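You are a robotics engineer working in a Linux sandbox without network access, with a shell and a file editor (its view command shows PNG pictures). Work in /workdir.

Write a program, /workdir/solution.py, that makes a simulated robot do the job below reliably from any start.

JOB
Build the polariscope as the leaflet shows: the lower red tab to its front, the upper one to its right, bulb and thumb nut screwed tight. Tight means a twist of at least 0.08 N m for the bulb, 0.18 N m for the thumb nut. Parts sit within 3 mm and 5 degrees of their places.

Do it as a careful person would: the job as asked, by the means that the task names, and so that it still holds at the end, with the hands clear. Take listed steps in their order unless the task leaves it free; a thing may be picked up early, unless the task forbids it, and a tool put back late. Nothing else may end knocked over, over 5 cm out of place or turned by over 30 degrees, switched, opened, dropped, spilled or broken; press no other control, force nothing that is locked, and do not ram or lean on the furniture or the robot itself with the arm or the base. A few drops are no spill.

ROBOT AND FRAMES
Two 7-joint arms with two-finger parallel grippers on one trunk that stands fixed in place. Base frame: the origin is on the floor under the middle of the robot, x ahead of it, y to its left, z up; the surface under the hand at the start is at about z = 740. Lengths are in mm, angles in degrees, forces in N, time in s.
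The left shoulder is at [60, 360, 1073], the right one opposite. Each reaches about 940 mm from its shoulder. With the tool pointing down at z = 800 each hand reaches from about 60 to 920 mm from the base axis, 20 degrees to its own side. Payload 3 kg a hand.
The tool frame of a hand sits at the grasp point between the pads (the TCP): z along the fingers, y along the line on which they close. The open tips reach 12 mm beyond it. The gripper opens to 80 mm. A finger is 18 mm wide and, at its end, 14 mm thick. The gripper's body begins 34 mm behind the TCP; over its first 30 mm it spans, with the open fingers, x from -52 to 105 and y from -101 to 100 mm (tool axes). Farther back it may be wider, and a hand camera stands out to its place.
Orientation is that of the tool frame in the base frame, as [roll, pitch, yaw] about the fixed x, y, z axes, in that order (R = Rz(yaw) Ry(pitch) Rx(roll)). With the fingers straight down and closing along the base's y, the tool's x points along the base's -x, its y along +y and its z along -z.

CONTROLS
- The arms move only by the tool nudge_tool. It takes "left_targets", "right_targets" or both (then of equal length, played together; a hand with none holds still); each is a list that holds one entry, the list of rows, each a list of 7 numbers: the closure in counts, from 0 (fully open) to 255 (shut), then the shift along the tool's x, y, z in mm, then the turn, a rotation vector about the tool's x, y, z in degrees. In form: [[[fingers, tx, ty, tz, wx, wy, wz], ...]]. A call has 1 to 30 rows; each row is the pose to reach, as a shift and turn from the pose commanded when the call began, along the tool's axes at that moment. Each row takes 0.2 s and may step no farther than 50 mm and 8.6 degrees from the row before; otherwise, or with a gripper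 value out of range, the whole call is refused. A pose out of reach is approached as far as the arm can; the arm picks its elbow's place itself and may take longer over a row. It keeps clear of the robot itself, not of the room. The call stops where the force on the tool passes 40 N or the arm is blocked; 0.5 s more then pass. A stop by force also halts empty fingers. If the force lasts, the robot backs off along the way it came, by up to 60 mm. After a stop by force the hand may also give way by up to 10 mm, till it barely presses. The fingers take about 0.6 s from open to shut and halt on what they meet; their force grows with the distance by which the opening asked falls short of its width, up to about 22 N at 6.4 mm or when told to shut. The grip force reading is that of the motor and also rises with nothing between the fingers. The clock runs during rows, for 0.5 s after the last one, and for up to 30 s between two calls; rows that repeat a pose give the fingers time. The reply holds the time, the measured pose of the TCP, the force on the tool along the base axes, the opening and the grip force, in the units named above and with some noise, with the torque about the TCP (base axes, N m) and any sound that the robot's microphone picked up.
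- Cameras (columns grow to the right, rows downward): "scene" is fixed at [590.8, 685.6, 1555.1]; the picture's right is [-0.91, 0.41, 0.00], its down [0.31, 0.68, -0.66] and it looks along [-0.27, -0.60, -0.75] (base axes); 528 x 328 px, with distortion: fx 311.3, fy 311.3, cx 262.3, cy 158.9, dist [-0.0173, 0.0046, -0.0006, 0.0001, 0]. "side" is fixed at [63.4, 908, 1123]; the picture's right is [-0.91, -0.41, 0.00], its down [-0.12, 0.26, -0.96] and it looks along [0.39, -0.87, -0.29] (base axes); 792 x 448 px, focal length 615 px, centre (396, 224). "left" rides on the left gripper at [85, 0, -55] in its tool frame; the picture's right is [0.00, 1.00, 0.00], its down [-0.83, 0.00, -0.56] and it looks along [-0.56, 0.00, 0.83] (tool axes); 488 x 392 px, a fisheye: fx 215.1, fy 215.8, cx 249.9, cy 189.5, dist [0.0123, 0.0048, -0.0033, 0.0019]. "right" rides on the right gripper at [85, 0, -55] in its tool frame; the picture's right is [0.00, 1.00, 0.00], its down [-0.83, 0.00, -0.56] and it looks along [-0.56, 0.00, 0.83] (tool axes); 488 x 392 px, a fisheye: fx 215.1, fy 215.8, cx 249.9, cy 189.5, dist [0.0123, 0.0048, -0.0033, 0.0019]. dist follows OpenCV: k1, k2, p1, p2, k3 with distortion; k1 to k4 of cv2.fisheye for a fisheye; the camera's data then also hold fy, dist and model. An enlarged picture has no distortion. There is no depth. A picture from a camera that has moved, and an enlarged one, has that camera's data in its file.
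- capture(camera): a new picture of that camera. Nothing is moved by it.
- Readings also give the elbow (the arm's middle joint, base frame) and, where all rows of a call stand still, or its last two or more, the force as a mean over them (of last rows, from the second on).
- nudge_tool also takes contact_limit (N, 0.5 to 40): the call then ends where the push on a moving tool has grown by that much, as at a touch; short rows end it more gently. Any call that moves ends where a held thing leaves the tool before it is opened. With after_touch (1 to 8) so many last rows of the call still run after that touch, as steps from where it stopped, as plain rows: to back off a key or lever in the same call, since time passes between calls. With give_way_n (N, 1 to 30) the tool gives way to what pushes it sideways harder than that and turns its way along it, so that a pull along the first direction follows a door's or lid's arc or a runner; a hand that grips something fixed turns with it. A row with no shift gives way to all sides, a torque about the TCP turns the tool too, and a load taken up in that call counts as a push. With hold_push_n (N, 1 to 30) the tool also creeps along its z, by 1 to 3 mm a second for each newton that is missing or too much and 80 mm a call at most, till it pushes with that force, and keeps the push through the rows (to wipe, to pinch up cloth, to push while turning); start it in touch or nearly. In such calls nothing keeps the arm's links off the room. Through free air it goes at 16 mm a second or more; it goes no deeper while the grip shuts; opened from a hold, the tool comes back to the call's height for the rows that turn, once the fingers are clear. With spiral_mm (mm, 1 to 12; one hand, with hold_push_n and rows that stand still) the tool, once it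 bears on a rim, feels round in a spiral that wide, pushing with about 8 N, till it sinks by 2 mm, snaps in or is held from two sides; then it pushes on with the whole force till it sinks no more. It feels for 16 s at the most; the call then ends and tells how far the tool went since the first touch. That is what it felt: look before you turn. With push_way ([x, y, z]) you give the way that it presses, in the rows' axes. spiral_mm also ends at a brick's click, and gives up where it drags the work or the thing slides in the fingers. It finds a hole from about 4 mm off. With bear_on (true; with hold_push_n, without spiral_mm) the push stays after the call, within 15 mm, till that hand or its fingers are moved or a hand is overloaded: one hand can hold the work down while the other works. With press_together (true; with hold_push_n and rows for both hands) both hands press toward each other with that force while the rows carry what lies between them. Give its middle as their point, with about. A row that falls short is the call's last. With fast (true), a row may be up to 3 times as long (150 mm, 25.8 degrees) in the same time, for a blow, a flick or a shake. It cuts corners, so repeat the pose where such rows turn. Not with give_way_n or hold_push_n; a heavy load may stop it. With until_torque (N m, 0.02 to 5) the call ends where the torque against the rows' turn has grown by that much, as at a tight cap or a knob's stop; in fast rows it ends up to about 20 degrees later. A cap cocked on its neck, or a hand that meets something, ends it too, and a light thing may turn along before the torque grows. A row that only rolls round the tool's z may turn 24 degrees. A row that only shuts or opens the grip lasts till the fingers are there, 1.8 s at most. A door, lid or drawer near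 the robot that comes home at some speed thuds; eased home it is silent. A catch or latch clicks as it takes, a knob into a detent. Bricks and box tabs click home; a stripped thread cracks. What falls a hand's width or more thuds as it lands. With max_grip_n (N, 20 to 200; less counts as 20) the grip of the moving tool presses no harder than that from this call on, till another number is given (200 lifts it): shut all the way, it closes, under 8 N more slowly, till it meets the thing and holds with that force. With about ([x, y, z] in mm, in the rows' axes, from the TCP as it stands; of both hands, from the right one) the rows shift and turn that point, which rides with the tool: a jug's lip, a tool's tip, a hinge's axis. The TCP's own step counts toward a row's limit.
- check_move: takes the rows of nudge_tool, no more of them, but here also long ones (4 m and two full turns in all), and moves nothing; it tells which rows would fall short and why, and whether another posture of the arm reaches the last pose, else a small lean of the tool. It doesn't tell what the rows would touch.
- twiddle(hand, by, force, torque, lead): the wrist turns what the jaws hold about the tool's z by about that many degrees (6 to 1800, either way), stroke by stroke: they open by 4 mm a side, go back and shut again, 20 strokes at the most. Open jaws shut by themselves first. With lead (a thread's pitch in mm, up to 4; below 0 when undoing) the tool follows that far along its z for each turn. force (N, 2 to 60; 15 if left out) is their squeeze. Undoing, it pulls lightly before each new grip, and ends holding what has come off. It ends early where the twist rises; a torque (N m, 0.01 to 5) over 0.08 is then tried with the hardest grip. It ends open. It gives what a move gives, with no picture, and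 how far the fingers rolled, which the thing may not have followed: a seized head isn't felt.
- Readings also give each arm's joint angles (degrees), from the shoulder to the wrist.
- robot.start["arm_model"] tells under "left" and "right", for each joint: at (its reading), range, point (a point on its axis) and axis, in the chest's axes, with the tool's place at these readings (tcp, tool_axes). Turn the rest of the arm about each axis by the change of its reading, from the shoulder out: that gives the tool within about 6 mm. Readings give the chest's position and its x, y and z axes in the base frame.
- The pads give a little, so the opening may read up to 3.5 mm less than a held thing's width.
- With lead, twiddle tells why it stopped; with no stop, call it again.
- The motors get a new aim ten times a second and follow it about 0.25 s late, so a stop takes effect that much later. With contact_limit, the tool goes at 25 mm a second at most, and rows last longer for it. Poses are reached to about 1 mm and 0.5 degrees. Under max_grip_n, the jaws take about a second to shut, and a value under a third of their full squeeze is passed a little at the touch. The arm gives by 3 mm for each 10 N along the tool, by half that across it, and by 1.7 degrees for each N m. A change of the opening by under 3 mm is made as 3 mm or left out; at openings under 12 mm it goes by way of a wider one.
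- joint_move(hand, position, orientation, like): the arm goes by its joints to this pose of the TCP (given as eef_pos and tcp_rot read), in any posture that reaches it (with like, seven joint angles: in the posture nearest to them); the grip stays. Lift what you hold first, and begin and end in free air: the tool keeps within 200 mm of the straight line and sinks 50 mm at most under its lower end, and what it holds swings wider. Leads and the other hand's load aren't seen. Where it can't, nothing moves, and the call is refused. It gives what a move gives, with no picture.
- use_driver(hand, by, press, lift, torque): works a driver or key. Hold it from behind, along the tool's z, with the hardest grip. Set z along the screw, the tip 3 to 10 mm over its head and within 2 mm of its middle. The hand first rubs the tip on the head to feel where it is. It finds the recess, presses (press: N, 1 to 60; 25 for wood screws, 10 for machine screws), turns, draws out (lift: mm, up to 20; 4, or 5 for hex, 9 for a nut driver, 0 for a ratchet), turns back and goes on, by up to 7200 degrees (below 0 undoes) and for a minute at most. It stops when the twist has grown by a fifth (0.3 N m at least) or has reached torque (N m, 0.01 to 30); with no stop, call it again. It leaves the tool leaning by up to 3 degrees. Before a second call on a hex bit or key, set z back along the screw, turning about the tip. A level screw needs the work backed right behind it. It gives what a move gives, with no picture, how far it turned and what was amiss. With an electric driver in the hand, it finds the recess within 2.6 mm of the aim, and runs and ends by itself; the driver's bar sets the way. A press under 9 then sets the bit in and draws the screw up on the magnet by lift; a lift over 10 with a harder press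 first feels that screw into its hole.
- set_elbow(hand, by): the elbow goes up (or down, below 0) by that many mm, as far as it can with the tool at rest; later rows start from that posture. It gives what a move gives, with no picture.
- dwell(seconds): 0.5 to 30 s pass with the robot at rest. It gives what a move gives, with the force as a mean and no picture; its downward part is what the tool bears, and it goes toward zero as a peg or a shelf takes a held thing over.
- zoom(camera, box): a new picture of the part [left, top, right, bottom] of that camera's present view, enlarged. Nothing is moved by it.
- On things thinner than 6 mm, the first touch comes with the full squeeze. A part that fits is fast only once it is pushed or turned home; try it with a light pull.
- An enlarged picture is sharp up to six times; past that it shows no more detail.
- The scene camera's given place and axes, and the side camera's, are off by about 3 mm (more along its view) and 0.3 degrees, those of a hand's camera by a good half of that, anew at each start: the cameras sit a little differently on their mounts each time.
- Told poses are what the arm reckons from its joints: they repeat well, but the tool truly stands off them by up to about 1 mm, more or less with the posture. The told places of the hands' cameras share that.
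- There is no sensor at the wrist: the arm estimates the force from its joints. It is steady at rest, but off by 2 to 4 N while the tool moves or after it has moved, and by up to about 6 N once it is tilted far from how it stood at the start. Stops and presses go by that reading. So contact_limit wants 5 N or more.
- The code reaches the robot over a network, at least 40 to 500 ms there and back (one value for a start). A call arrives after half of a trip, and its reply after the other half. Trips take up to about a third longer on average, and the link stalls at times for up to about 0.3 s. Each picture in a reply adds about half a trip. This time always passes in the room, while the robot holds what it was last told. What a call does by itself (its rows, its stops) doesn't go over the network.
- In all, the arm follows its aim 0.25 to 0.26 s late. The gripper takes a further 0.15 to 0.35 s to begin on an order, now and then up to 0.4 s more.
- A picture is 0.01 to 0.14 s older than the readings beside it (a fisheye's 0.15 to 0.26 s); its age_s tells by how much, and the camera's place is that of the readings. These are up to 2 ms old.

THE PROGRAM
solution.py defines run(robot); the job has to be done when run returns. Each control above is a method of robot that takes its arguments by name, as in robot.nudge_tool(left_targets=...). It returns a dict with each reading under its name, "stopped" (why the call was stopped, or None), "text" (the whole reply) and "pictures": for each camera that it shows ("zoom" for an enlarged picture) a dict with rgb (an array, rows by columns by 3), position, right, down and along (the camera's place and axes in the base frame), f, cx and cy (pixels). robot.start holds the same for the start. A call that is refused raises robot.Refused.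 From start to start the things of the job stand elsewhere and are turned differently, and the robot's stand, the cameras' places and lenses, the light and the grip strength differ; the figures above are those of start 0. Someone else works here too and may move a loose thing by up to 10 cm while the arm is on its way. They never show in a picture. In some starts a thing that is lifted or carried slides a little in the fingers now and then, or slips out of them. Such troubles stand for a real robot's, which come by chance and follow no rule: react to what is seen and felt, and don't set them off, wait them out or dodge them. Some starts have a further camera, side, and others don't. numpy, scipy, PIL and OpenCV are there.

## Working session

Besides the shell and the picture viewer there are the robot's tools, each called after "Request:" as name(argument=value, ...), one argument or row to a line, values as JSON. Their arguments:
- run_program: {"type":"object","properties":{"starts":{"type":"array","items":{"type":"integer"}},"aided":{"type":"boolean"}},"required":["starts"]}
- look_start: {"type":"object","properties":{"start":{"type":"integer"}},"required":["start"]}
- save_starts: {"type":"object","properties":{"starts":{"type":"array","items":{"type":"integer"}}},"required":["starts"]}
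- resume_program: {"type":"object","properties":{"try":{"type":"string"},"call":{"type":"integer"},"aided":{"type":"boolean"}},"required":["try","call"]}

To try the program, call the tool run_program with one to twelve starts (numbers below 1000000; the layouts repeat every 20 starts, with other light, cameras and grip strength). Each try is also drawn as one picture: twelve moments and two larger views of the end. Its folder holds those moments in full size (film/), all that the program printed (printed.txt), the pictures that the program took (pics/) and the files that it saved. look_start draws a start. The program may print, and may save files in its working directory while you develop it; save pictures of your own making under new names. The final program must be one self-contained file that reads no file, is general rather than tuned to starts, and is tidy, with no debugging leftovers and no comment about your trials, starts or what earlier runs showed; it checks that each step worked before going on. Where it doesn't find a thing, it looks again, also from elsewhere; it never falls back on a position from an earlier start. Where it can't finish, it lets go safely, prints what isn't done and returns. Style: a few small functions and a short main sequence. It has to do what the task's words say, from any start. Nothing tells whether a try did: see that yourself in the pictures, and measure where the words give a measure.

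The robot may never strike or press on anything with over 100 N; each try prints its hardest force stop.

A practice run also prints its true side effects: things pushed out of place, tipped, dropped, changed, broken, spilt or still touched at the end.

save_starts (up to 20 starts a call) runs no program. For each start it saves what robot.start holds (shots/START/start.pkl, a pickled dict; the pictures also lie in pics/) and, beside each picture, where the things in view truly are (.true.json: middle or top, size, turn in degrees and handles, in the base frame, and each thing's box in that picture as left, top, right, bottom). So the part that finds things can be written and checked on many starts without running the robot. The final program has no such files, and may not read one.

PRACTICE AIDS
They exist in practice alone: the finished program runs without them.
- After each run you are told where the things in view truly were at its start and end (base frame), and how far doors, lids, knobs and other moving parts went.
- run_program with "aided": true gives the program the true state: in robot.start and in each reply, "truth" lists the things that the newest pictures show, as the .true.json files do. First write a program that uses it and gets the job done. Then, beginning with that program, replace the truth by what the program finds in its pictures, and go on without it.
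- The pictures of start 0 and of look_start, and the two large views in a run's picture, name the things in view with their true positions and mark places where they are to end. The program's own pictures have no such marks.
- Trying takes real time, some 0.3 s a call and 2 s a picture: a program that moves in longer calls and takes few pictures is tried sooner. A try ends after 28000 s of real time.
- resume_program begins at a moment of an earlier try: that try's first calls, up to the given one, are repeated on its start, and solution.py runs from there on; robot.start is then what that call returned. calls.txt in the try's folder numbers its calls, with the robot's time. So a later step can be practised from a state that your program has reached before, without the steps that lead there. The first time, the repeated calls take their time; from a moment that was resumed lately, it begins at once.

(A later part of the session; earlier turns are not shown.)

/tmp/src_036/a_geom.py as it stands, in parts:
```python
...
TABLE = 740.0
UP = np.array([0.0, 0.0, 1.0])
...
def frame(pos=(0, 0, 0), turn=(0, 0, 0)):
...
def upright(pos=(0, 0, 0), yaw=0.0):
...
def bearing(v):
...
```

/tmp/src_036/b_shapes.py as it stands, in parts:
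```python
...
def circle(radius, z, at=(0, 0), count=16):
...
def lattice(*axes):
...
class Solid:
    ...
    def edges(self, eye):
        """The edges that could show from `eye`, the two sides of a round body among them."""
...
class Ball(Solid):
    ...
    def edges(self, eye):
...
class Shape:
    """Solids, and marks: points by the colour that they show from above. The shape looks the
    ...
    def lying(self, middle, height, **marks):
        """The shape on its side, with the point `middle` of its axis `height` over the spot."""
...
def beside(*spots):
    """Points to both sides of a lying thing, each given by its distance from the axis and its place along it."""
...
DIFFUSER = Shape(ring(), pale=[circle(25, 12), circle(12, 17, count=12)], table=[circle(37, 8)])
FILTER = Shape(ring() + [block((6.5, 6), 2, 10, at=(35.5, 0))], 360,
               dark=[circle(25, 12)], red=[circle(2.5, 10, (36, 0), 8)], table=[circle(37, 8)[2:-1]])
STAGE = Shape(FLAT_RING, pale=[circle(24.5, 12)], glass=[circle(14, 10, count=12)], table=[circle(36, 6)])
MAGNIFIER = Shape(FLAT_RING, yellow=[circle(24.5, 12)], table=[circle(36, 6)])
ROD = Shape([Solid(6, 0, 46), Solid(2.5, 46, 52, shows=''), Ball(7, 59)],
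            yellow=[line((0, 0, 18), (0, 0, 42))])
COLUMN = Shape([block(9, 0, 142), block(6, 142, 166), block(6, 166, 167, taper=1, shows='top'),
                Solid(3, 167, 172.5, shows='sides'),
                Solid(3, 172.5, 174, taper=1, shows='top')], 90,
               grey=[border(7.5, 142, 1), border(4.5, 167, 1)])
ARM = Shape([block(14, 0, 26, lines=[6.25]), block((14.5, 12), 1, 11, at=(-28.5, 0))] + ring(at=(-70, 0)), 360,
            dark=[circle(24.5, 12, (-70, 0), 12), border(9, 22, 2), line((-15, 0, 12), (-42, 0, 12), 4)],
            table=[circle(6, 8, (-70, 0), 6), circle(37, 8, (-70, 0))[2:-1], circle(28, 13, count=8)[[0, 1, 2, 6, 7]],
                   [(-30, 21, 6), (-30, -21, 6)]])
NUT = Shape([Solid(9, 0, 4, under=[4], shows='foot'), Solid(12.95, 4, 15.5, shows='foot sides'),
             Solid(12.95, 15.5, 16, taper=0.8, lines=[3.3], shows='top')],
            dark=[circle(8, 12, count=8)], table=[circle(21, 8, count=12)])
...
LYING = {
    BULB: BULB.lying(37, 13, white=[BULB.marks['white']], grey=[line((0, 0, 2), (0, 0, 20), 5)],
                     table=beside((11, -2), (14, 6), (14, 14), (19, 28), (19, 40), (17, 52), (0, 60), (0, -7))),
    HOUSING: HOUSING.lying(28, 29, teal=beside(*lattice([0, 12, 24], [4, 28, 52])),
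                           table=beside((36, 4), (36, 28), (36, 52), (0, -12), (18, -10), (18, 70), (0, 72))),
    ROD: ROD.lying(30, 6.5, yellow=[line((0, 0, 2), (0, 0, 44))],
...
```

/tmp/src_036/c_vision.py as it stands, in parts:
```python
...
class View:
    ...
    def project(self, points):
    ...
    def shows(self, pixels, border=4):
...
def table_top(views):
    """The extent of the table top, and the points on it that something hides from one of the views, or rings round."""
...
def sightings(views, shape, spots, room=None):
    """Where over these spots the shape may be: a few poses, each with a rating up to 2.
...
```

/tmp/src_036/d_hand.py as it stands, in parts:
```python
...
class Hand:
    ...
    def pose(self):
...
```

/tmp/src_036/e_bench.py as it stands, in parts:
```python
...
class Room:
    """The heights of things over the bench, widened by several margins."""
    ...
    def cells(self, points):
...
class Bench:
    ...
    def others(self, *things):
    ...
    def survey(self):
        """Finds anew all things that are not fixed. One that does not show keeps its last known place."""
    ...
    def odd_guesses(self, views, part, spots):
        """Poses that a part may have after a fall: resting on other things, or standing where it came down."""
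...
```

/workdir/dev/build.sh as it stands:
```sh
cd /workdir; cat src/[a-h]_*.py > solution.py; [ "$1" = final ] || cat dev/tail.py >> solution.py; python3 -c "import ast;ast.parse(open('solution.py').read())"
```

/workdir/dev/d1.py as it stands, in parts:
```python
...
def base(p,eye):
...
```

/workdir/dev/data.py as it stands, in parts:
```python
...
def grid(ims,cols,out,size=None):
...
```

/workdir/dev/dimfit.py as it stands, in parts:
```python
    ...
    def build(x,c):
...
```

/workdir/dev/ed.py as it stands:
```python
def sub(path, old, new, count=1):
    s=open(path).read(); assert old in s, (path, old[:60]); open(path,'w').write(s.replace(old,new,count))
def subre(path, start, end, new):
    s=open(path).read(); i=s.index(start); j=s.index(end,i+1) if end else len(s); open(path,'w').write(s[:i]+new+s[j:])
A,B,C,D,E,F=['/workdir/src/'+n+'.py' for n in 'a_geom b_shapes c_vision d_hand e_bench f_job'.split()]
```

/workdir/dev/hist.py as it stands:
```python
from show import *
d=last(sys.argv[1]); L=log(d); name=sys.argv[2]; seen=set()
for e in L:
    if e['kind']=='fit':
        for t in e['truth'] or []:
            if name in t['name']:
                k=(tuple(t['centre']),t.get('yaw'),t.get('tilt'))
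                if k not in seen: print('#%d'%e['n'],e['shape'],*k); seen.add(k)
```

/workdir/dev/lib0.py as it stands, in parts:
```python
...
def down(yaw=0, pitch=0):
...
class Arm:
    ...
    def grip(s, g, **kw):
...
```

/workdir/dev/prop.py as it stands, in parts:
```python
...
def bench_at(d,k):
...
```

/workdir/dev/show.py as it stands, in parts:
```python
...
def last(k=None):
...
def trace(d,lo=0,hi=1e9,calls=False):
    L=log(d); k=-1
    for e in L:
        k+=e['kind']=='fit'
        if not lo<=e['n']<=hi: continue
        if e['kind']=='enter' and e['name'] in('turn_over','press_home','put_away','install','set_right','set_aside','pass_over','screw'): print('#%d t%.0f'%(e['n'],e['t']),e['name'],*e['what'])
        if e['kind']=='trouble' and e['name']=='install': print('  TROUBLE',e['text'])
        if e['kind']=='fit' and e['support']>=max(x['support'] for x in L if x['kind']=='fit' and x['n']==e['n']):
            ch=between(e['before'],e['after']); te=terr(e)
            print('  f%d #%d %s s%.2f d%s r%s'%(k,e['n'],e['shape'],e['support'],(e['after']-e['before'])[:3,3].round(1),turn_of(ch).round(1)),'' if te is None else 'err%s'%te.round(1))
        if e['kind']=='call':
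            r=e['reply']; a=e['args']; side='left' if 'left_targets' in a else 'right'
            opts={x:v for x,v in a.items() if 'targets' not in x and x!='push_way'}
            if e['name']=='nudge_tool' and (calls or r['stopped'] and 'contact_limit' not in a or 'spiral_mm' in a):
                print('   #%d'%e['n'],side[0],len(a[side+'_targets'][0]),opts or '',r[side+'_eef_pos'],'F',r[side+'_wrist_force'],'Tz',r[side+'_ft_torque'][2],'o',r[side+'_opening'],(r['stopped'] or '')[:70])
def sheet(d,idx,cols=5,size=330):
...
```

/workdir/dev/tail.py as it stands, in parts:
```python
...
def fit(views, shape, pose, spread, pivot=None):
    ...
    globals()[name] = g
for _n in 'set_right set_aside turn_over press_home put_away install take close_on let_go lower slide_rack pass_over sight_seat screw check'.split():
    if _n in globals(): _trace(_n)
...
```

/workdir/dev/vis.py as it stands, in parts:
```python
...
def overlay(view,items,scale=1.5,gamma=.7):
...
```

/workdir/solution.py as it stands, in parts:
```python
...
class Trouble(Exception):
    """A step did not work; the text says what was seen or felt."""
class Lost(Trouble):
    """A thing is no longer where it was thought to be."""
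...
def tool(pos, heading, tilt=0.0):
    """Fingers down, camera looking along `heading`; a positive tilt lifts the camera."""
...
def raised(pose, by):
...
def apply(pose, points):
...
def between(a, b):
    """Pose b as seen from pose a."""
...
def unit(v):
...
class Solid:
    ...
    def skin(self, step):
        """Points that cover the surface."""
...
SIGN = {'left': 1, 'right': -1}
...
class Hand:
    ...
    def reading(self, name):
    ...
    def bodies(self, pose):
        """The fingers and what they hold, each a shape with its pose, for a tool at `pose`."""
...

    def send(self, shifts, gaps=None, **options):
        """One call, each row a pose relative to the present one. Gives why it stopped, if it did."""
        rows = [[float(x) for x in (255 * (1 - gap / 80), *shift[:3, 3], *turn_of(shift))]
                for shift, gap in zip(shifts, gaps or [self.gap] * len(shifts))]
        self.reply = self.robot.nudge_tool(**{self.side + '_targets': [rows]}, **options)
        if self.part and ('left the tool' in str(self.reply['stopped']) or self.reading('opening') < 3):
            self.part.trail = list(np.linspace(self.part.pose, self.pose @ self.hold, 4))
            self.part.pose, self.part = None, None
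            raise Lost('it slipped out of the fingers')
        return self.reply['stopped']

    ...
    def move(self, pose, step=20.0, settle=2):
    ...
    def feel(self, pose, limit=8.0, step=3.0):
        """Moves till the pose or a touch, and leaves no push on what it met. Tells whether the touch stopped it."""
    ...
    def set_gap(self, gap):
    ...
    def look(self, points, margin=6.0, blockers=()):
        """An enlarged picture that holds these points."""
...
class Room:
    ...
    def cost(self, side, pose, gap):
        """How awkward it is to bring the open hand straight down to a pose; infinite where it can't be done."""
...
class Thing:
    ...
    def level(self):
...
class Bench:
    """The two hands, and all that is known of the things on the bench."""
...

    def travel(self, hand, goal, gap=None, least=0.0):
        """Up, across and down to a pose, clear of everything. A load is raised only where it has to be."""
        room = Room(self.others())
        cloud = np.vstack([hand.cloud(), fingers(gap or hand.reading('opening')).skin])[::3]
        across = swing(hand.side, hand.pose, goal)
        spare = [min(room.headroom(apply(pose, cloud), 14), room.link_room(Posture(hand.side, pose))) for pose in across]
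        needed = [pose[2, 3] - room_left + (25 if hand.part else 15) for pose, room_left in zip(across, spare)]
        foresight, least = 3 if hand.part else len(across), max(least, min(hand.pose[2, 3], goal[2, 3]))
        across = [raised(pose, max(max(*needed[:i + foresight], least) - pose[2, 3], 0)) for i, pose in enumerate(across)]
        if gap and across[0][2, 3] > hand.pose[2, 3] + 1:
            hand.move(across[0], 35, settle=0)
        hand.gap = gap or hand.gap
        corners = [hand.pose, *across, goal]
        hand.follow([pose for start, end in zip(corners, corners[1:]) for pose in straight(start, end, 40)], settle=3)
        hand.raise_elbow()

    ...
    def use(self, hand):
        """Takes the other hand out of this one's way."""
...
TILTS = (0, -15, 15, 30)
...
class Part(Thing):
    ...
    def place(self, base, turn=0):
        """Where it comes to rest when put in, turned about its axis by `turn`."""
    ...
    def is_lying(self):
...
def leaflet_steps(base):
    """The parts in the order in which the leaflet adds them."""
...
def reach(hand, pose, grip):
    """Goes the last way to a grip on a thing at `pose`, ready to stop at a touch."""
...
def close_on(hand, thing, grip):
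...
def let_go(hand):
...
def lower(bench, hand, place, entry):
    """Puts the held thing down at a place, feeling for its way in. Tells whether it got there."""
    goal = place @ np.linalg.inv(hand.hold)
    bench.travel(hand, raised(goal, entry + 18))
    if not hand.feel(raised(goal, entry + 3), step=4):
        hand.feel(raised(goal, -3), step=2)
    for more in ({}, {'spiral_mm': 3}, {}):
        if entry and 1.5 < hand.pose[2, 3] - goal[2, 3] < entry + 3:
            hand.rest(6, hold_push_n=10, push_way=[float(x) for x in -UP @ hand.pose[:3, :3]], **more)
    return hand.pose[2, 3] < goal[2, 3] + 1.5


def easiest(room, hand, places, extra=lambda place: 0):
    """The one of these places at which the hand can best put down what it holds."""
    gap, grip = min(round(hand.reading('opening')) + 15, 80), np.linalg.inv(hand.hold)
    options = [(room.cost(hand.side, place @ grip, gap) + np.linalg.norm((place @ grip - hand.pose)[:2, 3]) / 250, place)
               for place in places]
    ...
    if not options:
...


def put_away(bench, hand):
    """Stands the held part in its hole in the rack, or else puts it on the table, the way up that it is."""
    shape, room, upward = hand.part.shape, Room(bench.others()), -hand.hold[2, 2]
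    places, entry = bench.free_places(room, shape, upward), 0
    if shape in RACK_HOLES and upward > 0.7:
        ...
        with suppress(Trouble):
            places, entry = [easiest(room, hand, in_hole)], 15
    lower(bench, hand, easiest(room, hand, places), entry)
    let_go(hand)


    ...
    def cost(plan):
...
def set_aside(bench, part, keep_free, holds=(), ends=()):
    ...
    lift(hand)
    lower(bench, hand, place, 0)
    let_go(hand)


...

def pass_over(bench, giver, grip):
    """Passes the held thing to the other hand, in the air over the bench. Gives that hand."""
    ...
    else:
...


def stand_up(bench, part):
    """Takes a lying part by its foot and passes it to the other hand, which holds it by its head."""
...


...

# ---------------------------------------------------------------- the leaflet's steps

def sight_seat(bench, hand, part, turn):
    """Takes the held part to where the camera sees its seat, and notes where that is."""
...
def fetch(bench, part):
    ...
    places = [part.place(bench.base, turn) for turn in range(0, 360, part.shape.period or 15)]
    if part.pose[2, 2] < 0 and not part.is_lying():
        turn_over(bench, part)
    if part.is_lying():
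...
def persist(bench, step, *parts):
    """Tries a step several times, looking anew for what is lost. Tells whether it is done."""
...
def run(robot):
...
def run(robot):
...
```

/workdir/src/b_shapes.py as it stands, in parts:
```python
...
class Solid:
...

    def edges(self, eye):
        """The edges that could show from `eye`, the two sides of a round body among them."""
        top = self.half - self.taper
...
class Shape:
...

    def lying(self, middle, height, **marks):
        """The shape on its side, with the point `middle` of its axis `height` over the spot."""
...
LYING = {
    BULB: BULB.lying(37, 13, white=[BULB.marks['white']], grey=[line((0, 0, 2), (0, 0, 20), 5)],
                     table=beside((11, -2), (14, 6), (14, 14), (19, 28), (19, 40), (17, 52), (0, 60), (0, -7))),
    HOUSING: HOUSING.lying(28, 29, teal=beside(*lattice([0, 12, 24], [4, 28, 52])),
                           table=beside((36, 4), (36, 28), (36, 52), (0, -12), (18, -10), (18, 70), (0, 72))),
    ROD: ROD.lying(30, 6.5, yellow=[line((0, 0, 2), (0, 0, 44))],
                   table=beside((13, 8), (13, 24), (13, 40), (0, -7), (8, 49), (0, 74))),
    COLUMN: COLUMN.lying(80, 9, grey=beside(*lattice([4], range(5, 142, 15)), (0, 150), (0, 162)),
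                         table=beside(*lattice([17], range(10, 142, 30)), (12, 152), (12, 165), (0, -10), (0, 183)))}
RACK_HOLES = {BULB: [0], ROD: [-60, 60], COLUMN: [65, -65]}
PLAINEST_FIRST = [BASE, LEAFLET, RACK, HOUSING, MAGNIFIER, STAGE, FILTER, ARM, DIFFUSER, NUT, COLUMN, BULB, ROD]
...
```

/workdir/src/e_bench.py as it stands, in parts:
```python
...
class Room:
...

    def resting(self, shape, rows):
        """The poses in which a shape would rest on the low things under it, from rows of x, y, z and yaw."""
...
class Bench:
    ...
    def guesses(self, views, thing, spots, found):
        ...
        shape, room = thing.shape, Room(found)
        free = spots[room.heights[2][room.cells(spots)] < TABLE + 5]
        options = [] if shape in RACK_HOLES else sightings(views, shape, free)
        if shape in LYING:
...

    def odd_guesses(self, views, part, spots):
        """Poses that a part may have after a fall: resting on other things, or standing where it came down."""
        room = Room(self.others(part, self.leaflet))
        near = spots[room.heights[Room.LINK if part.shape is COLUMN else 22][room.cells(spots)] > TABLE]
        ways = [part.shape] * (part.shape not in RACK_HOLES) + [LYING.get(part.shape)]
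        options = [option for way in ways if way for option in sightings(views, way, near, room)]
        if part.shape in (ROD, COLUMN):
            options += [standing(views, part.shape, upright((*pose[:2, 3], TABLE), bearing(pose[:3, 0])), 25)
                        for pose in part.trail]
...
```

```bash
cd /workdir; python3 - <<'E'
import sys; sys.path.insert(0,'dev')
from ed import *
subre(B,"    def lying(self","    def edges(self, eye):\n        return np.vstack([edge",'''    def lying(self, middle, height, roll=0.0, **marks):
        """The shape on its side, with the point `middle` `height` over the spot."""
        shape = Shape(self.solids, 360, **marks)
        shape.lie = frame(height * UP, (0, 90, 0)) @ upright(yaw=roll) @ frame(np.negative(middle))
        return shape

''')
sub(B,"BULB.lying(37, 13,","BULB.lying(37 * UP, 13,")
sub(B,"HOUSING.lying(28, 29,","HOUSING.lying(28 * UP, 29,")
sub(B,"ROD.lying(30, 6.5,","ROD.lying(30 * UP, 6.5,")
sub(B,"COLUMN.lying(80, 9,","COLUMN.lying(80 * UP, 9,")
sub(B,"RACK_HOLES =",'''ON_EDGE = {
    ARM: [ARM.lying((-70, 0, 6), 29, roll, dark=ARM.marks['dark'],
                    table=lattice([-108, 24], [0], [6]).tolist() + lattice([-30, 0], [0], [-22, 46]).tolist())
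          for roll in (79.6, -79.6)],
    NUT: [NUT.lying(10 * UP, 13, dark=[circle(8, 10, count=8)], table=beside((20, 10), (8, -10), (8, 27)))],
    **{shape: [like.lying(6 * UP, 29, **{colour: [circle(25, 6)[4:13]]}, table=beside((36, 6), (24, -14), (24, 30)))]
       for shape, like, colour in [(DIFFUSER, DIFFUSER, 'pale'), (FILTER, DIFFUSER, 'dark'),
                                   (STAGE, STAGE, 'pale'), (MAGNIFIER, STAGE, 'yellow')]}}
RACK_HOLES =''')
subre(E,"    def odd_guesses","        if part.shape in (ROD, COLUMN)",'''    def odd_guesses(self, views, part, spots):
        """Poses that a part may have after a fall: resting on other things, on its edge, or standing where it came down."""
        room = Room(self.others(part, self.leaflet))
        near = spots[room.heights[Room.LINK if part.shape is COLUMN else 22][room.cells(spots)] > TABLE]
        ways = [part.shape] * (part.shape not in RACK_HOLES) + [LYING.get(part.shape)]
        options = [option for way in ways if way for option in sightings(views, way, near, room)]
        options += [option for way in ON_EDGE.get(part.shape, ()) for option in sightings(views, way, room.bare(spots))]
''')
sub(E,"        free = spots[room.heights[2][room.cells(spots)] < TABLE + 5]\n","        free = room.bare(spots)\n")
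sub(E,"    def resting(self",'''    def bare(self, spots):
        """Those of the spots on which nothing stands."""
        return spots[self.heights[2][self.cells(spots)] < TABLE + 5]

    def resting(self''')
E
cat dev/sv.py; cat dev/svall.py; ls runs/036_start77/pics | head -5; python3 dev/show.py t 77 100 140
```

```text
from show import *
import json
def survey_views(d,k=0):
    L=log(d); n=[e['n'] for e in L if e['kind']=='survey'][k]
    Z=[e for e in L if e['kind']=='call' and e['name']=='zoom' and e['n']<=n][-4:]
    cal=[e for e in L if e['kind']=='fit' and e['shape']=='pads']; views=[]
    for e in Z:
        side=e['args']['camera']; c=cal[side=='right']; mount=between(c['after'],c['camera'])
        r=[x for x in L if x['kind']=='call' and x['n']<e['n'] and side+'_eef_pos' in x['reply']][-1]['reply']; pose=frame(r[side+'_eef_pos'],np.degrees(Rotation.from_euler('xyz',r[side+'_tcp_rot'],degrees=True).as_rotvec()))
        f=sorted(glob.glob(d+'/pics/*_zoom.json'))[[x['n'] for x in L if x['kind']=='call' and x['name']=='zoom'].index(e['n'])]
        j=json.load(open(f)); j['rgb']=cv2.imread(f[:-4]+'png')[...,::-1].copy(); v=View(j,pose@mount); v.colours=colour_maps(v.rgb); views.append(v)
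    return views
if __name__=='__main__':
    d=last(sys.argv[1]); V=survey_views(d,int(sys.argv[2])); spots=table_top(V)[1]
    for name in sys.argv[3:]:
        sh=eval(name); print(name,[(p[:2,3].round().tolist(),round(float(r),2)) for p,r in sightings(V,sh,spots)])
    print({k:None if p is None else p[:2,3].round().tolist() for k,p in [e for e in log(d) if e['kind']=='survey'][int(sys.argv[2])]['poses'].items()})
    grid([v.rgb[::-1,::-1] for v in V],4,'pics/sheet.png')
"""offline survey on logged pictures, with the present code; compares with the true layout"""
from sv import *
def test(d):
    i=int(d.split('start')[1])%20
    V=survey_views(d,0); b,parts=mk(RUNS[i]); true={t.name:t.pose for t in b.things}
    for t in b.things: t.pose=None
    b.overview=lambda:V
    rec={}; G=Bench.guesses
    def gs(views,thing,spots,found):
        o=G(b,views,thing,spots,found); rec.setdefault(thing.shape,[]).append(o); return o
    b.guesses=gs
    t0=time.time(); b.survey(); out=[]
    for t in b.things:
        T=[q for n,q in true.items() if (n==t.name or 'filter' in n and 'filter' in t.name and 'arm' not in n+t.name)]
        o=rec[t.shape][0 if t.name!='upper filter' else 1]
        mid=lambda p:apply(p,t.shape.skin.mean(0))
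        ok=lambda p:min(np.linalg.norm((mid(p)-mid(q))[:2]) for q in T)<12 and abs(p[2,2]-T[0][2,2])<.5
        good=max([r for p,r in o if ok(p)],default=0); bad=max([r for p,r in o if not ok(p)],default=0)
        if t.pose is None or not ok(t.pose) or good-bad<.25: out.append('%s%s %.2f/%.2f'%('!!' if t.pose is None or not ok(t.pose) else '',t.name,good,bad))
    print(d[5:],'%.0fs'%(time.time()-t0),' | '.join(out),flush=True)
if __name__=='__main__':
    for pat in sys.argv[1:]:
        for d in sorted(glob.glob('runs/'+pat)):
            try: test(d)
            except Exception as e: print(d,'ERR',repr(e)[:80])
000_left.json
000_left.png
000_right.json
000_right.png
000_scene.json
runs/036_start77
#107 t300 install lower filter
  f37 #110 FILTER s0.84 d[-0.  0. -0.] r[-0.  0. -0.] 
  f42 #116 DIFFUSER s0.75 d[ 0.1 -0.2 -1.3] r[-0.   0.1  0. ] 
  f46 #117 FILTER s0.83 d[-0.6 -0.  -5.8] r[-0.1 -0.2  0.1] 
  f50 #124 FILTER s0.86 d[-0.2  0.3  0.1] r[-0.1  0.2  0.1] 
#124 t359 install stage
  f51 #127 STAGE s0.87 d[ 1.6  0.5 -0.8] r[-0.   0.1 -0. ] 
  f52 #133 FILTER s0.83 d[-0.5 -0.1 -0.3] r[-0.1 -0.   0. ] 
  f58 #134 STAGE s0.89 d[-0.3  0.3 11.9] r[-0.1  0.1  0. ] 
```

```bash
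cd /workdir; cat > dev/odd.py <<'E'
from prop import *
for a in sys.argv[1:]:
    s,k=a.split(':'); d=last(s); b,V,p,tr=bench_at(d,int(k)); p.trail=[p.pose if p.pose is not None else upright((500,0,800))]
    spots=table_top(V)[1]; t0=time.time()
    for way in ON_EDGE.get(p.shape,()): print(a,p.name,'edge',[(q[:3,3].round().tolist(),round(bearing(q[:3,2])),round(float(r),2)) for q,r in sightings(V,way,Room(b.others(p,b.leaflet)).bare(spots))],'%.1fs'%(time.time()-t0))
    print('  flat',[(q[:3,3].round().tolist(),round(float(r),2)) for q,r in sightings(V,p.shape,Room(b.others(p,b.leaflet)).bare(spots))])
    p.pose=None; b.survey(); print('  ->',None if p.pose is None else (p.pose[:3,3].round(),p.pose[:3,2].round(2)))
    ims=[]
    if p.pose is not None:
        for v in V:
            c=v.project(p.pose[None,:3,3])[0]
            if v.shows(c): ims.append(cv2.resize(cv2.getRectSubPix(overlay(v,[(p.shape,p.pose)],1.0),(240,240),tuple(map(float,c))),(400,400)))
        grid(ims,len(ims),'pics/sheet.png')
E
python3 dev/odd.py 77:1 77:3 77:2
```

```text
77:1 lower filter edge [([382.0, -175.0, 769.0], -100, 1.33), ([385.0, -161.0, 769.0], -145, 1.36), ([455.0, 226.0, 769.0], 47, 1.17), ([374.0, 162.0, 769.0], 93, 1.4), ([397.0, -175.0, 769.0], -158, 1.33)] 1.3s
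  flat [([376.0, -172.0, 740.0], 1.82), ([376.0, -172.0, 740.0], 1.76), ([376.0, -172.0, 740.0], 1.62), ([368.0, -173.0, 740.0], 1.23), ([740.0, 170.0, 740.0], 0.91)]
  -> (array([ 376., -172.,  740.]), array([-0.,  0.,  1.]))
77:3 filter arm edge [([508.0, 215.0, 756.0], -6, 1.45), ([524.0, 132.0, 756.0], 179, 1.5), ([506.0, 208.0, 756.0], 1, 1.42), ([504.0, 235.0, 756.0], -11, 1.35), ([525.0, 132.0, 756.0], 179, 1.47)] 2.0s
77:3 filter arm edge [([529.0, 213.0, 756.0], 170, 1.42), ([499.0, 135.0, 756.0], -9, 1.86), ([499.0, 135.0, 756.0], -9, 1.86), ([499.0, 135.0, 756.0], -9, 1.86), ([534.0, 208.0, 756.0], 173, 1.44)] 4.1s
  flat [([513.0, 131.0, 740.0], 1.16), ([512.0, 134.0, 740.0], 1.13), ([516.0, 209.0, 740.0], 1.15), ([517.0, 233.0, 740.0], 1.1), ([511.0, 189.0, 740.0], 1.05)]
  -> (array([499., 135., 756.]), array([ 0.99, -0.15, -0.  ]))
77:2 filter arm edge [([508.0, 215.0, 756.0], -4, 1.43), ([525.0, 130.0, 756.0], 170, 1.6), ([503.0, 209.0, 756.0], 3, 1.41), ([525.0, 132.0, 756.0], 179, 1.48), ([503.0, 198.0, 756.0], 2, 1.24)] 2.0s
77:2 filter arm edge [([499.0, 135.0, 756.0], -9, 1.84), ([535.0, 212.0, 756.0], 173, 1.53), ([499.0, 135.0, 756.0], -8, 1.84), ([499.0, 135.0, 756.0], -9, 1.79), ([496.0, 113.0, 756.0], -8, 1.53)] 4.0s
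  flat [([513.0, 129.0, 740.0], 1.21), ([514.0, 210.0, 740.0], 1.12), ([513.0, 134.0, 740.0], 1.14), ([517.0, 181.0, 740.0], 1.03), ([514.0, 207.0, 740.0], 1.09)]
  -> (array([499., 135., 756.]), array([ 0.99, -0.15, -0.  ]))
```

View /workdir/pics/sheet.png

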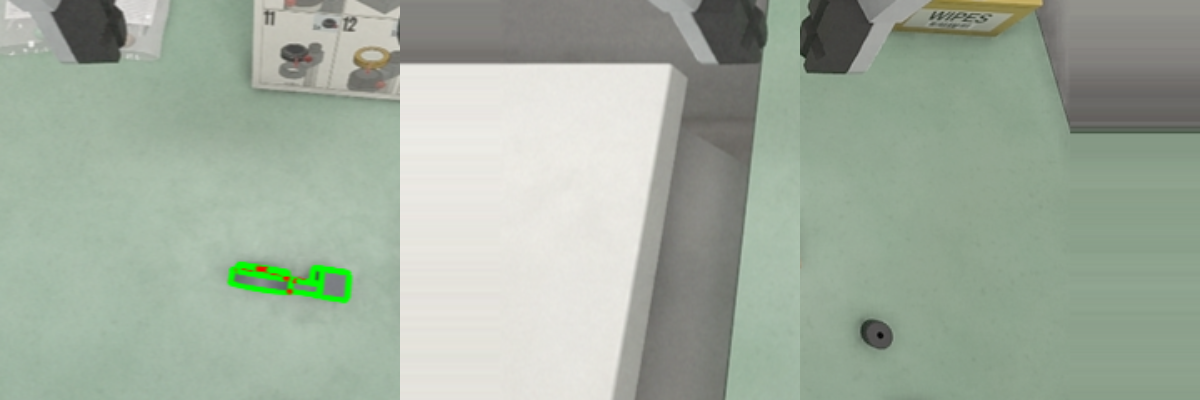

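```bash
cd /workdir; python3 - <<'E'
import sys; sys.path.insert(0,'dev')
from ed import *
sub(D,"    def send(self",'''    def sag(self):
        """How much deeper the held part would hang if it swung round between the pads."""
        points = apply(self.hold, self.part.shape.skin)
        return np.linalg.norm(points[:, ::2], axis=1).max() - points[:, 2].max()

    def send(self''')
sub(E,"def travel(self, hand, goal, gap=None, least=0.0):","def travel(self, hand, goal, gap=None, least=0.0, sag=0.0):")
sub(E,"room_left + (25 if hand.part else 15) for","room_left + (25 + sag if hand.part else 15) for")
sub(F,'''    goal = place @ np.linalg.inv(hand.hold)
    bench.travel(hand, raised(goal, entry + 18))
''','''    goal, sag = place @ np.linalg.inv(hand.hold), 0 if entry else hand.sag()
    bench.travel(hand, raised(goal, entry + sag + 18), sag=sag)
''')
sub(F,"def easiest(room",'''def put_down(bench, hand, place, entry=0):
    """Lets the held part go at a place, or over it where it touches too soon."""
    part, there = hand.part, lower(bench, hand, place, entry)
    let_go(hand)
    if not there:
        part.trail = [part.pose]
        raise Lost(f'the {part.name} has come down in an unknown way')


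def easiest(room''')
sub(F,'''    lower(bench, hand, easiest(room, hand, places), entry)
    let_go(hand)
''','''    put_down(bench, hand, easiest(room, hand, places), entry)
''')
sub(F,'''    lower(bench, hand, place, 0)
    let_go(hand)
''','''    put_down(bench, hand, place)
''')
subre(F,"def pass_over(","def stand_up(",'''def take_over(giver, taker, grip):
    """Looks how the thing sits in the giver's fingers, and grips it there."""
    thing, held = giver.part, giver.pose @ giver.hold
    view = taker.look(apply(held, thing.shape.skin[::20]), 16, giver.bodies(giver.pose)[:1] + taker.bodies(taker.pose))
    fits = [(*fit([view], thing.shape, held, spread, giver.pose), doubt)
            for spread, doubt in (((1.5, 1, 1.5, 1, 3, 1), 0), ((3, 1, 3, 1, 14, 1), 0.05))]
    found, support, _ = max(fits, key=lambda option: option[1] - option[2])
    if support < 0.45:
        raise Trouble('it has swung round in the fingers')
    giver.hold = between(giver.pose, found)
    taker.move(found @ grip.pose @ frame((0, 0, -28)))
    reach(taker, found, grip)
    close_on(taker, thing, grip)
    giver.part = None


def pass_over(bench, giver, grip):
    """Passes the held thing to the other hand, in the air over the bench. Gives that hand."""
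    taker = next(hand for hand in bench.hands if hand is not giver)
    if (giver.hold @ grip.pose)[2, 2] < -0.7:
        meeting = tool((450, 0, 1080), 90 * SIGN[taker.side], 90)
    else:
        meeting = frame((500, 0, 1020), (0, 30, 0)) @ tool((0, 0, 0), -90 * SIGN[taker.side], -45)
    bench.travel(giver, meeting @ np.linalg.inv(giver.hold @ grip.pose))
    bench.travel(taker, meeting @ frame((0, 0, -110)), grip.gap)
    taker.move(meeting @ frame((15, 0, -45)))
    try:
        take_over(giver, taker, grip)
    except Trouble:
        taker.move(meeting @ frame((0, 0, -110)), 15)
        raise
    giver.set_gap(giver.reading('opening') + 15)
    giver.move(giver.pose @ frame((30, 0, -90)), 15)
    return bench.use(taker)


''')
sub(F,'''

# ---------------------------------------------------------------- the leaflet's steps''','''

def topple(bench, part):
    """Pushes a part that stands on its edge over onto its foot, with shut fingers, and finds it anew."""
    points, room = apply(part.pose, part.shape.skin), Room(bench.others(part))
    top, way = points[points[:, 2] > points[:, 2].max() - 1].mean(0), -unit(part.pose[:3, 2] * (1, 1, 0))
    sweeps = [(hand, [tool(top + k * way, bearing(way) + turn, tilt) for k in (-34, 14)])
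              for hand in bench.hands for turn in range(0, 360, 90) for tilt in TILTS]
    cost, hand, (start, end) = min([(sum(room.cost(hand.side, pose, 0) for pose in sweep), hand, sweep)
                                    for hand, sweep in sweeps], key=first)
    part.misses.append(part.pose)
    if cost < np.inf:
        bench.use(hand).set_gap(0)
        bench.travel(hand, raised(start, 25))
        if not hand.feel(start):
            hand.feel(end)
    raise Lost('it stood on its edge')


# ---------------------------------------------------------------- the leaflet's steps''')
sub(F,'''    if part.pose[2, 2] < 0 and not part.is_lying():
''','''    if abs(part.pose[2, 2]) < 0.5 and part.shape in ON_EDGE:
        topple(bench, part)
    if part.pose[2, 2] < 0 and not part.is_lying():
''')
sub(F,"            put_away(bench, hand)\n\n\ndef persist","            put_away(bench, bench.use(hand))\n\n\ndef persist")
E
sed -i 's/set_right set_aside turn_over/topple set_right set_aside turn_over/' dev/tail.py; sed -i "s/in('turn_over',/in('topple','turn_over',/" dev/show.py; sh dev/build.sh; grep -n "def travel" -A16 solution.py
```

```text
833:    def travel(self, hand, goal, gap=None, least=0.0, sag=0.0):
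834-        """Up, across and down to a pose, clear of everything. A load is raised only where it has to be."""
835-        room = Room(self.others())
836-        cloud = np.vstack([hand.cloud(), fingers(gap or hand.reading('opening')).skin])[::3]
837-        across = swing(hand.side, hand.pose, goal)
838-        spare = [min(room.headroom(apply(pose, cloud), 14), room.link_room(Posture(hand.side, pose))) for pose in across]
839-        needed = [pose[2, 3] - room_left + (25 + sag if hand.part else 15) for pose, room_left in zip(across, spare)]
840-        foresight, least = 3 if hand.part else len(across), max(least, min(hand.pose[2, 3], goal[2, 3]))
841-        across = [raised(pose, max(max(*needed[:i + foresight], least) - pose[2, 3], 0)) for i, pose in enumerate(across)]
842-        if gap and across[0][2, 3] > hand.pose[2, 3] + 1:
843-            hand.move(across[0], 35, settle=0)
844-        hand.gap = gap or hand.gap
845-        corners = [hand.pose, *across, goal]
846-        hand.follow([pose for start, end in zip(corners, corners[1:]) for pose in straight(start, end, 40)], settle=3)
847-        hand.raise_elbow()
848-
849-    def vantage(self, hand, thing, points, pose):
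```

Request:
run_program(
  starts=[75,77,78],
  aided=true,
)

```text
start 75: the program ran to its end; ended at 811 s after 328 calls; force stops 0; side effects: none; picture: runs/037_start75/film.png
truly, at the start (base frame, mm): lamp housing middle [516.0, 166.0, 771.0], turned -20.0 degrees; diffuser ring middle [525.0, 273.0, 749.0], turned 29.0 degrees; polarising filter middle [322.0, 75.0, 749.0], turned -24.0 degrees; stage ring middle [326.0, 234.0, 746.0], turned 162.0 degrees; conoscope rod middle [514.0, -271.0, 779.0], turned -95.0 degrees; square column middle [525.0, -147.0, 833.0], turned -95.0 degrees; filter arm middle [400.0, 395.0, 753.0], turned -173.0 degrees; polarising filter middle [300.0, -319.0, 749.0], turned 179.0 degrees; magnifier ring middle [546.0, -409.0, 746.0], turned 127.0 degrees; bulb middle [451.0, -88.0, 753.0], turned 105.0 degrees; thumb nut middle [295.0, -93.0, 748.0], turned -136.0 degrees; parts rack middle [520.0, -211.0, 750.0], turned -95.0 degrees; leaflet middle [721.0, 68.0, 873.0], turned -86.0 degrees; polariscope base middle [470.0, 20.0, 775.0], turned -90.0 degrees; wipe box middle [810.0, -500.0, 770.0], turned -94.0 degrees
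truly, at the end (base frame, mm): lamp housing middle [444.0, 20.0, 805.0], turned -48.0 degrees; diffuser ring middle [444.0, 19.0, 839.0], turned -4.0 degrees; polarising filter middle [438.0, 19.0, 851.0], turned -89.0 degrees; stage ring middle [444.0, 19.0, 860.0], turned 147.0 degrees; conoscope rod middle [407.0, -23.0, 807.0], turned -75.0 degrees; square column middle [513.0, 20.0, 861.0], turned -90.0 degrees; filter arm middle [470.0, 19.0, 928.0], turned -90.0 degrees; polarising filter middle [442.0, 14.0, 936.0], turned 0.0 degrees; magnifier ring middle [443.0, 20.0, 945.0], turned 172.0 degrees; bulb middle [444.0, 20.0, 801.0], turned -79.0 degrees; thumb nut middle [512.0, 20.0, 950.0], turned 96.0 degrees; parts rack middle [520.0, -211.0, 750.0], turned -95.0 degrees
bulb: the bulb is not where it was
lamp housing: it slipped out of the fingers

start 77: the program ran to its end; ended at 738 s after 274 calls; force stops 0; side effects: none; picture: runs/037_start77/film.png
truly, at the start (base frame, mm): lamp housing middle [601.0, 116.0, 771.0], turned -150.0 degrees; diffuser ring middle [471.0, 131.0, 749.0], turned 154.0 degrees; polarising filter middle [365.0, 186.0, 749.0], turned -174.0 degrees; stage ring middle [630.0, 237.0, 746.0], turned -88.0 degrees; conoscope rod middle [559.0, -300.0, 779.0], turned -82.0 degrees; square column middle [541.0, -176.0, 833.0], turned -82.0 degrees; filter arm middle [491.0, 274.0, 753.0], turned 122.0 degrees; polarising filter middle [379.0, -189.0, 749.0], turned 17.0 degrees; magnifier ring middle [374.0, -444.0, 746.0], turned -5.0 degrees; bulb middle [550.0, -240.0, 772.0], turned -82.0 degrees; thumb nut middle [470.0, -412.0, 748.0], turned -37.0 degrees; parts rack middle [550.0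, -240.0, 750.0], turned -82.0 degrees; polariscope base middle [520.0, -30.0, 775.0], turned -90.0 degrees; leaflet middle [812.0, -4.0, 873.0], turned -95.0 degrees; sample bag middle [842.0, 365.0, 750.0], turned -96.0 degrees
truly, at the end (base frame, mm): lamp housing middle [495.0, -29.0, 805.0], turned -120.0 degrees; diffuser ring middle [495.0, -29.0, 839.0], turned 139.0 degrees; polarising filter middle [489.0, -30.0, 851.0], turned -88.0 degrees; stage ring middle [495.0, -30.0, 861.0], turned -119.0 degrees; conoscope rod middle [458.0, -73.0, 807.0], turned 15.0 degrees; square column middle [564.0, -30.0, 861.0], turned -90.0 degrees; filter arm middle [521.0, -30.0, 928.0], turned -90.0 degrees; polarising filter middle [494.0, -36.0, 936.0], turned -1.0 degrees; magnifier ring middle [494.0, -30.0, 945.0], turned 52.0 degrees; bulb middle [495.0, -30.0, 801.0], turned -161.0 degrees; thumb nut middle [563.0, -30.0, 950.0], turned 156.0 degrees; parts rack middle [550.0, -240.0, 750.0], turned -82.0 degrees
magnifier: it slipped out of the fingers

start 78: the program ran to its end; ended at 787 s after 312 calls; force stops 0; side effects: none; picture: runs/037_start78/film.png
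truly, at the start (base frame, mm): lamp housing middle [558.0, 142.0, 771.0], turned -166.0 degrees; diffuser ring middle [359.0, -52.0, 749.0], turned 68.0 degrees; polarising filter middle [367.0, 103.0, 749.0], turned -92.0 degrees; stage ring middle [458.0, 285.0, 746.0], turned 150.0 degrees; conoscope rod middle [550.0, -260.0, 779.0], turned -90.0 degrees; square column middle [550.0, -135.0, 833.0], turned -90.0 degrees; filter arm middle [435.0, 427.0, 753.0], turned -7.0 degrees; polarising filter middle [673.0, -334.0, 749.0], turned -77.0 degrees; magnifier ring middle [442.0, -135.0, 746.0], turned -89.0 degrees; bulb middle [651.0, 1.0, 753.0], turned -96.0 degrees; thumb nut middle [381.0, -173.0, 748.0], turned -83.0 degrees; parts rack middle [550.0, -200.0, 750.0], turned -90.0 degrees; sample bag middle [842.0, 415.0, 750.0], turned -96.0 degrees; polariscope base middle [520.0, 20.0, 775.0], turned -90.0 degrees; leaflet middle [804.0, 2.0, 873.0], turned -94.0 degrees
truly, at the end (base frame, mm): lamp housing middle [494.0, 21.0, 805.0], turned -138.0 degrees; diffuser ring middle [493.0, 21.0, 839.0], turned 67.0 degrees; polarising filter middle [487.0, 20.0, 851.0], turned -91.0 degrees; stage ring middle [494.0, 21.0, 860.0], turned 139.0 degrees; conoscope rod middle [457.0, -22.0, 807.0], turned -76.0 degrees; square column middle [564.0, 20.0, 861.0], turned -91.0 degrees; filter arm middle [520.0, 20.0, 928.0], turned -91.0 degrees; polarising filter middle [493.0, 14.0, 936.0], turned -3.0 degrees; magnifier ring middle [494.0, 21.0, 945.0], turned -74.0 degrees; bulb middle [494.0, 20.0, 801.0], turned -33.0 degrees; thumb nut middle [562.0, 20.0, 950.0], turned 104.0 degrees; parts rack middle [550.0, -200.0, 750.0], turned -90.0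 degrees
lamp housing: the lamp housing is not where it was
```

```bash
cd /workdir; ls runs | tail -4; python3 dev/strokes.py nut 037; python3 dev/strokes.py bulb 037; python3 dev/res.py 037; sed -n '183,190p' runs/036_start77/calls.txt | cut -c1-150; sed -n '35,40p' runs/036_start78/calls.txt | cut -c1-150; grep -n "def topple" solution.py; ls dev
```

```text
036_start79
037_start75
037_start77
037_start78
037_start75  1815 + 164! 4! 7! =1990 [(950.0, 0, 98.0), (929.0, 0, -89.0)] dz201.7
037_start77  1815 + 154! 19! 2! =1991 [(950.0, 0, 156.0), (929.0, 0, -90.0)] dz201.1
037_start78  1815 + 164! 12! 14! =2007 [(950.0, 1, 104.0), (929.0, 1, -91.0)] dz201.0
037_start75  990 + 89! 3! 4! =1087 [(801.0, -79.0)] dz34.2
037_start77  990 + 88! 6! 6! =1091 [(801.0, -161.0)] dz33.9
037_start78  990 + 87! 4! 5! =1086 [(801.0, -33.0)] dz34.7
037_start75 hou +0+0 dif +0-1 sta +0-1 mag -1+0 col -1+0 nut -2+0 arm -2-1 low +0-1 y-89 upp -2+0 y0
037_start77 hou +0+1 dif +0+1 sta +0+0 mag -1+0 col -1+0 nut -2+0 arm -2+0 low +0+0 y-88 upp -1+0 y-1
037_start78 hou +0+1 dif -1+1 sta +0+1 mag +0+1 col +0+0 nut -2+0 arm -2+0 low -0+0 y-91 upp -1+0 y-3
183 507.4 s nudge_tool
184 509.6 s nudge_tool
185 511.4 s nudge_tool
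186 514.1 s nudge_tool
187 516.3 s nudge_tool
188 521.4 s nudge_tool
189 521.9 s zoom
190 525.5 s nudge_tool
35 94.0 s nudge_tool
36 99.6 s nudge_tool
37 101.9 s nudge_tool
38 103.5 s set_elbow
39 109.7 s nudge_tool
40 111.8 s nudge_tool
1287:def topple(bench, part):
acc.py
acc2.py
build.sh
bulbfit.py
col.py
collect.py
cover.py
d1.py
d2.py
d3.py
d4.py
data.py
det.py
det2.py
det3.py
dim2.py
dimfit.py
ed.py
est_0.pkl
est_1.pkl
est_10.pkl
est_11.pkl
est_12.pkl
est_13.pkl
est_14.pkl
est_15.pkl
est_16.pkl
est_17.pkl
est_18.pkl
est_19.pkl
est_2.pkl
est_3.pkl
est_4.pkl
est_5.pkl
est_6.pkl
est_7.pkl
est_8.pkl
est_9.pkl
exp1.py
exp2.py
fing.py
fing2.py
fing3.py
hist.py
layouts.py
lib0.py
low.py
map.py
meas.py
moved.py
odd.py
plan.py
plan2.py
plan3.py
plan4.py
plan5.py
plan6.py
plan7.py
plan8.py
plan9.py
probe2.py
prop.py
rel.py
res.py
rnd.py
sheet.py
show.py
stats.py
strokes.py
sv.py
svall.py
svp.py
t1.py
tail.py
vis.py
```

```bash
cd /workdir; cat > dev/resume.py <<'E'
"""appends a harness to solution.py that takes up a logged try at a call: resume.py <try> <call> <steps to run> [code]"""
from show import *
import subprocess
d=last(sys.argv[1]); n=int(sys.argv[2]); L=[e for e in log(d) if e['n']<=n]
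poses={k:None if p is None else p.tolist() for k,p in [e for e in L if e['kind']=='survey'][-1]['poses'].items()}
poses['base']=[e for e in L if e['kind']=='fit' and e['shape']=='BASE'][-1]['after'].tolist()
mounts=[between(c['after'],c['camera']).tolist() for c in L if c['kind']=='fit' and c['shape']=='pads'][-2:]
cur=[e for e in L if e['kind']=='enter' and e['name']=='install'][-1]['what'][0]
subprocess.run(['sh','dev/build.sh'])
open('solution.py','a').write(f'''
def _run(robot):
    robot.start = dict(robot.start, pictures={{s: robot.capture(camera=s)['pictures'][s] for s in ('left', 'right')}})
    bench = Bench(robot); parts = leaflet_steps(bench.base); bench.things += parts
    for t in bench.things: t.pose = np.array({poses!r}[t.name]) if {poses!r}[t.name] else None
    for h, m in zip(bench.hands, {mounts!r}): h.mount = np.array(m); h.gap = h.reading('opening')
    bench.leaflet.fixed = True; bench.base.level(); left, right = bench.hands
    bench.top = Delaunay(np.array([(250, -650), (900, -650), (900, 650), (250, 650.)]))
    k = [p.name for p in parts].index({cur!r}); part = parts[k]
    for p in parts[:k]: p.pose = raised(p.place(bench.base), -p.thread[0] if p.thread else 0); p.fixed = p.parent.fixed = True
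    try: {sys.argv[4] if len(sys.argv)>4 else 'pass'}
    except Trouble as e: print('first:', e)
    for p in parts[k:k + {sys.argv[3]}]: print(p.name, persist(bench, install, p))
    persist(bench, finish)
''')
E
python3 dev/resume.py 036_start78 38 1 "left.part, left.hold, left.gap = part, np.linalg.inv(BY_FOOT[BULB][0].pose), 0; pass_over(bench, left, BY_HEAD[BULB])"; tail -5 solution.py
```

```text
    for p in parts[:k]: p.pose = raised(p.place(bench.base), -p.thread[0] if p.thread else 0); p.fixed = p.parent.fixed = True
    try: left.part, left.hold, left.gap = part, np.linalg.inv(BY_FOOT[BULB][0].pose), 0; pass_over(bench, left, BY_HEAD[BULB])
    except Trouble as e: print('first:', e)
    for p in parts[k:k + 1]: print(p.name, persist(bench, install, p))
    persist(bench, finish)
```

Request:
resume_program(
  try="036_start78",
  call=38,
  aided=true,
)

```text
start 78: the program ran to its end; ended at 537 s after 118 calls; force stops 0; side effects: none; picture: runs/038_start78/film.png
truly, at the start (base frame, mm): lamp housing middle [558.0, 142.0, 771.0], turned -166.0 degrees; diffuser ring middle [359.0, -52.0, 749.0], turned 68.0 degrees; polarising filter middle [367.0, 103.0, 749.0], turned -92.0 degrees; stage ring middle [458.0, 285.0, 746.0], turned 150.0 degrees; conoscope rod middle [550.0, -260.0, 779.0], turned -90.0 degrees; square column middle [550.0, -135.0, 833.0], turned -90.0 degrees; filter arm middle [435.0, 427.0, 753.0], turned -7.0 degrees; polarising filter middle [673.0, -334.0, 749.0], turned -77.0 degrees; magnifier ring middle [442.0, -135.0, 746.0], turned -89.0 degrees; bulb middle [651.0, 1.0, 753.0], turned -96.0 degrees; thumb nut middle [381.0, -173.0, 748.0], turned -83.0 degrees; parts rack middle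 [550.0, -200.0, 750.0], turned -90.0 degrees; sample bag middle [842.0, 415.0, 750.0], turned -96.0 degrees; polariscope base middle [520.0, 20.0, 775.0], turned -90.0 degrees; leaflet middle [804.0, 2.0, 873.0], turned -94.0 degrees
truly, at the end (base frame, mm): lamp housing middle [558.0, 142.0, 771.0], turned -166.0 degrees; diffuser ring middle [460.0, -240.0, 749.0], turned 68.0 degrees; polarising filter middle [367.0, 103.0, 749.0], turned -92.0 degrees; stage ring middle [458.0, 285.0, 746.0], turned 150.0 degrees; conoscope rod middle [550.0, -260.0, 779.0], turned -90.0 degrees; square column middle [550.0, -135.0, 833.0], turned -90.0 degrees; filter arm middle [435.0, 427.0, 753.0], turned -7.0 degrees; polarising filter middle [673.0, -334.0, 749.0], turned -77.0 degrees; magnifier ring middle [442.0, -135.0, 746.0], turned -89.0 degrees; bulb middle [437.0, 182.0, 766.0], turned -9.0 degrees; thumb nut middle [381.0, -173.0, 748.0], turned -83.0 degrees; parts rack middle [550.0, -200.0, 750.0], turned -90.0 degrees
first: it has swung round in the fingers
bulb: the bulb has come down in an unknown way
bulb: the bulb is not where it was
bulb: the bulb is not where it was
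bulb: the bulb is not where it was
bulb: it lies the other way round
bulb: the bulb is not where it was
bulb: the bulb is not where it was
bulb: the bulb is not where it was
bulb: the bulb is not where it was
bulb False
```

```bash
cd /workdir; python3 dev/show.py t 038_start78 0 100 | cut -c1-170; python3 dev/hist.py 038_start78 bulb
```

```text
runs/038_start78
#2 t0 pass_over left
  f0 #8 BULB s0.36 d[-0.2  0.5 -0.2] r[-0.1 -0.1 -0. ] err[27.1 47.9  8.6]
#11 t128 put_away left
#25 t162 install bulb
  f5 #28 BULB s0.25 d[ 0.   0.  -0.1] r[ 0.1 -0.1 -0. ] err[353.9 341.2 -11.5]
  TROUBLE the bulb is not where it was
#38 t214 install bulb
#38 t214 set_aside bulb
  f12 #40 BULB s0.20 d[ 4.7 -5.4 -5.3] r[ 1.3 -1.6 -0. ] err[ -38.4 -205.5   -9.2]
  TROUBLE the bulb is not where it was
#50 t266 install bulb
#50 t266 set_aside bulb
  f25 #52 BULB s0.37 d[ 0.   0.1 -0.6] r[-0.3 -0.4  0. ] err[-100.1 -202.4  -13.9]
  TROUBLE the bulb is not where it was
#62 t316 install bulb
#62 t316 set_aside bulb
  f33 #64 BULB s0.58 d[-0.1 -0.5 -0.4] r[-0.1  0.  -0. ] err[ -97.  -204.4  -13.6]
  TROUBLE it lies the other way round
#64 t343 install bulb
#64 t343 set_aside diffuser
  f34 #66 DIFFUSER s0.81 d[-0.8  1.4 -0.8] r[-0. -0. -0.] err[-0.2  0.7 -0.8]
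#74 t369 set_aside bulb
  f35 #78 BULB s0.00 d[0. 0. 0.] r[-0. -0. -0.] err[ -97.  -204.4  -13.6]
  f36 #78 BULB s0.00 d[0. 0. 0.] r[-0.  0.  0.] err[ -45.4 -211.2  -14. ]
  f37 #78 BULB s0.00 d[0. 0. 0.] r[-0. -0. -0.] err[ -97.  -204.4  -13.6]
  f38 #78 BULB s0.00 d[0. 0. 0.] r[-0. -0. -0.] err[ -97.  -204.4  -13.6]
  f39 #78 BULB s0.00 d[0. 0. 0.] r[-0. -0. -0.] err[ -97.  -204.4  -13.6]
  f40 #78 BULB s0.00 d[0. 0. 0.] r[-0.  0.  0.] err[ -45.4 -211.2  -14. ]
  f41 #78 BULB s0.00 d[0. 0. 0.] r[-0.  0.  0.] err[ -45.4 -211.2  -14. ]
  f42 #78 BULB s0.00 d[0. 0. 0.] r[-0.  0.  0.] err[ -45.4 -211.2  -14. ]
  TROUBLE the bulb is not where it was
#88 t403 install bulb
  f49 #91 BULB s0.25 d[-1.5 -0.1  1.5] r[ 0.2  1.1 -0. ] err[387.  231.9  -6.6]
  TROUBLE the bulb is not where it was
#8 BULB (481.0, -6.0, 987.0) -59.0 116
#28 BULB (437.0, 182.0, 766.0) -9.0 162
```

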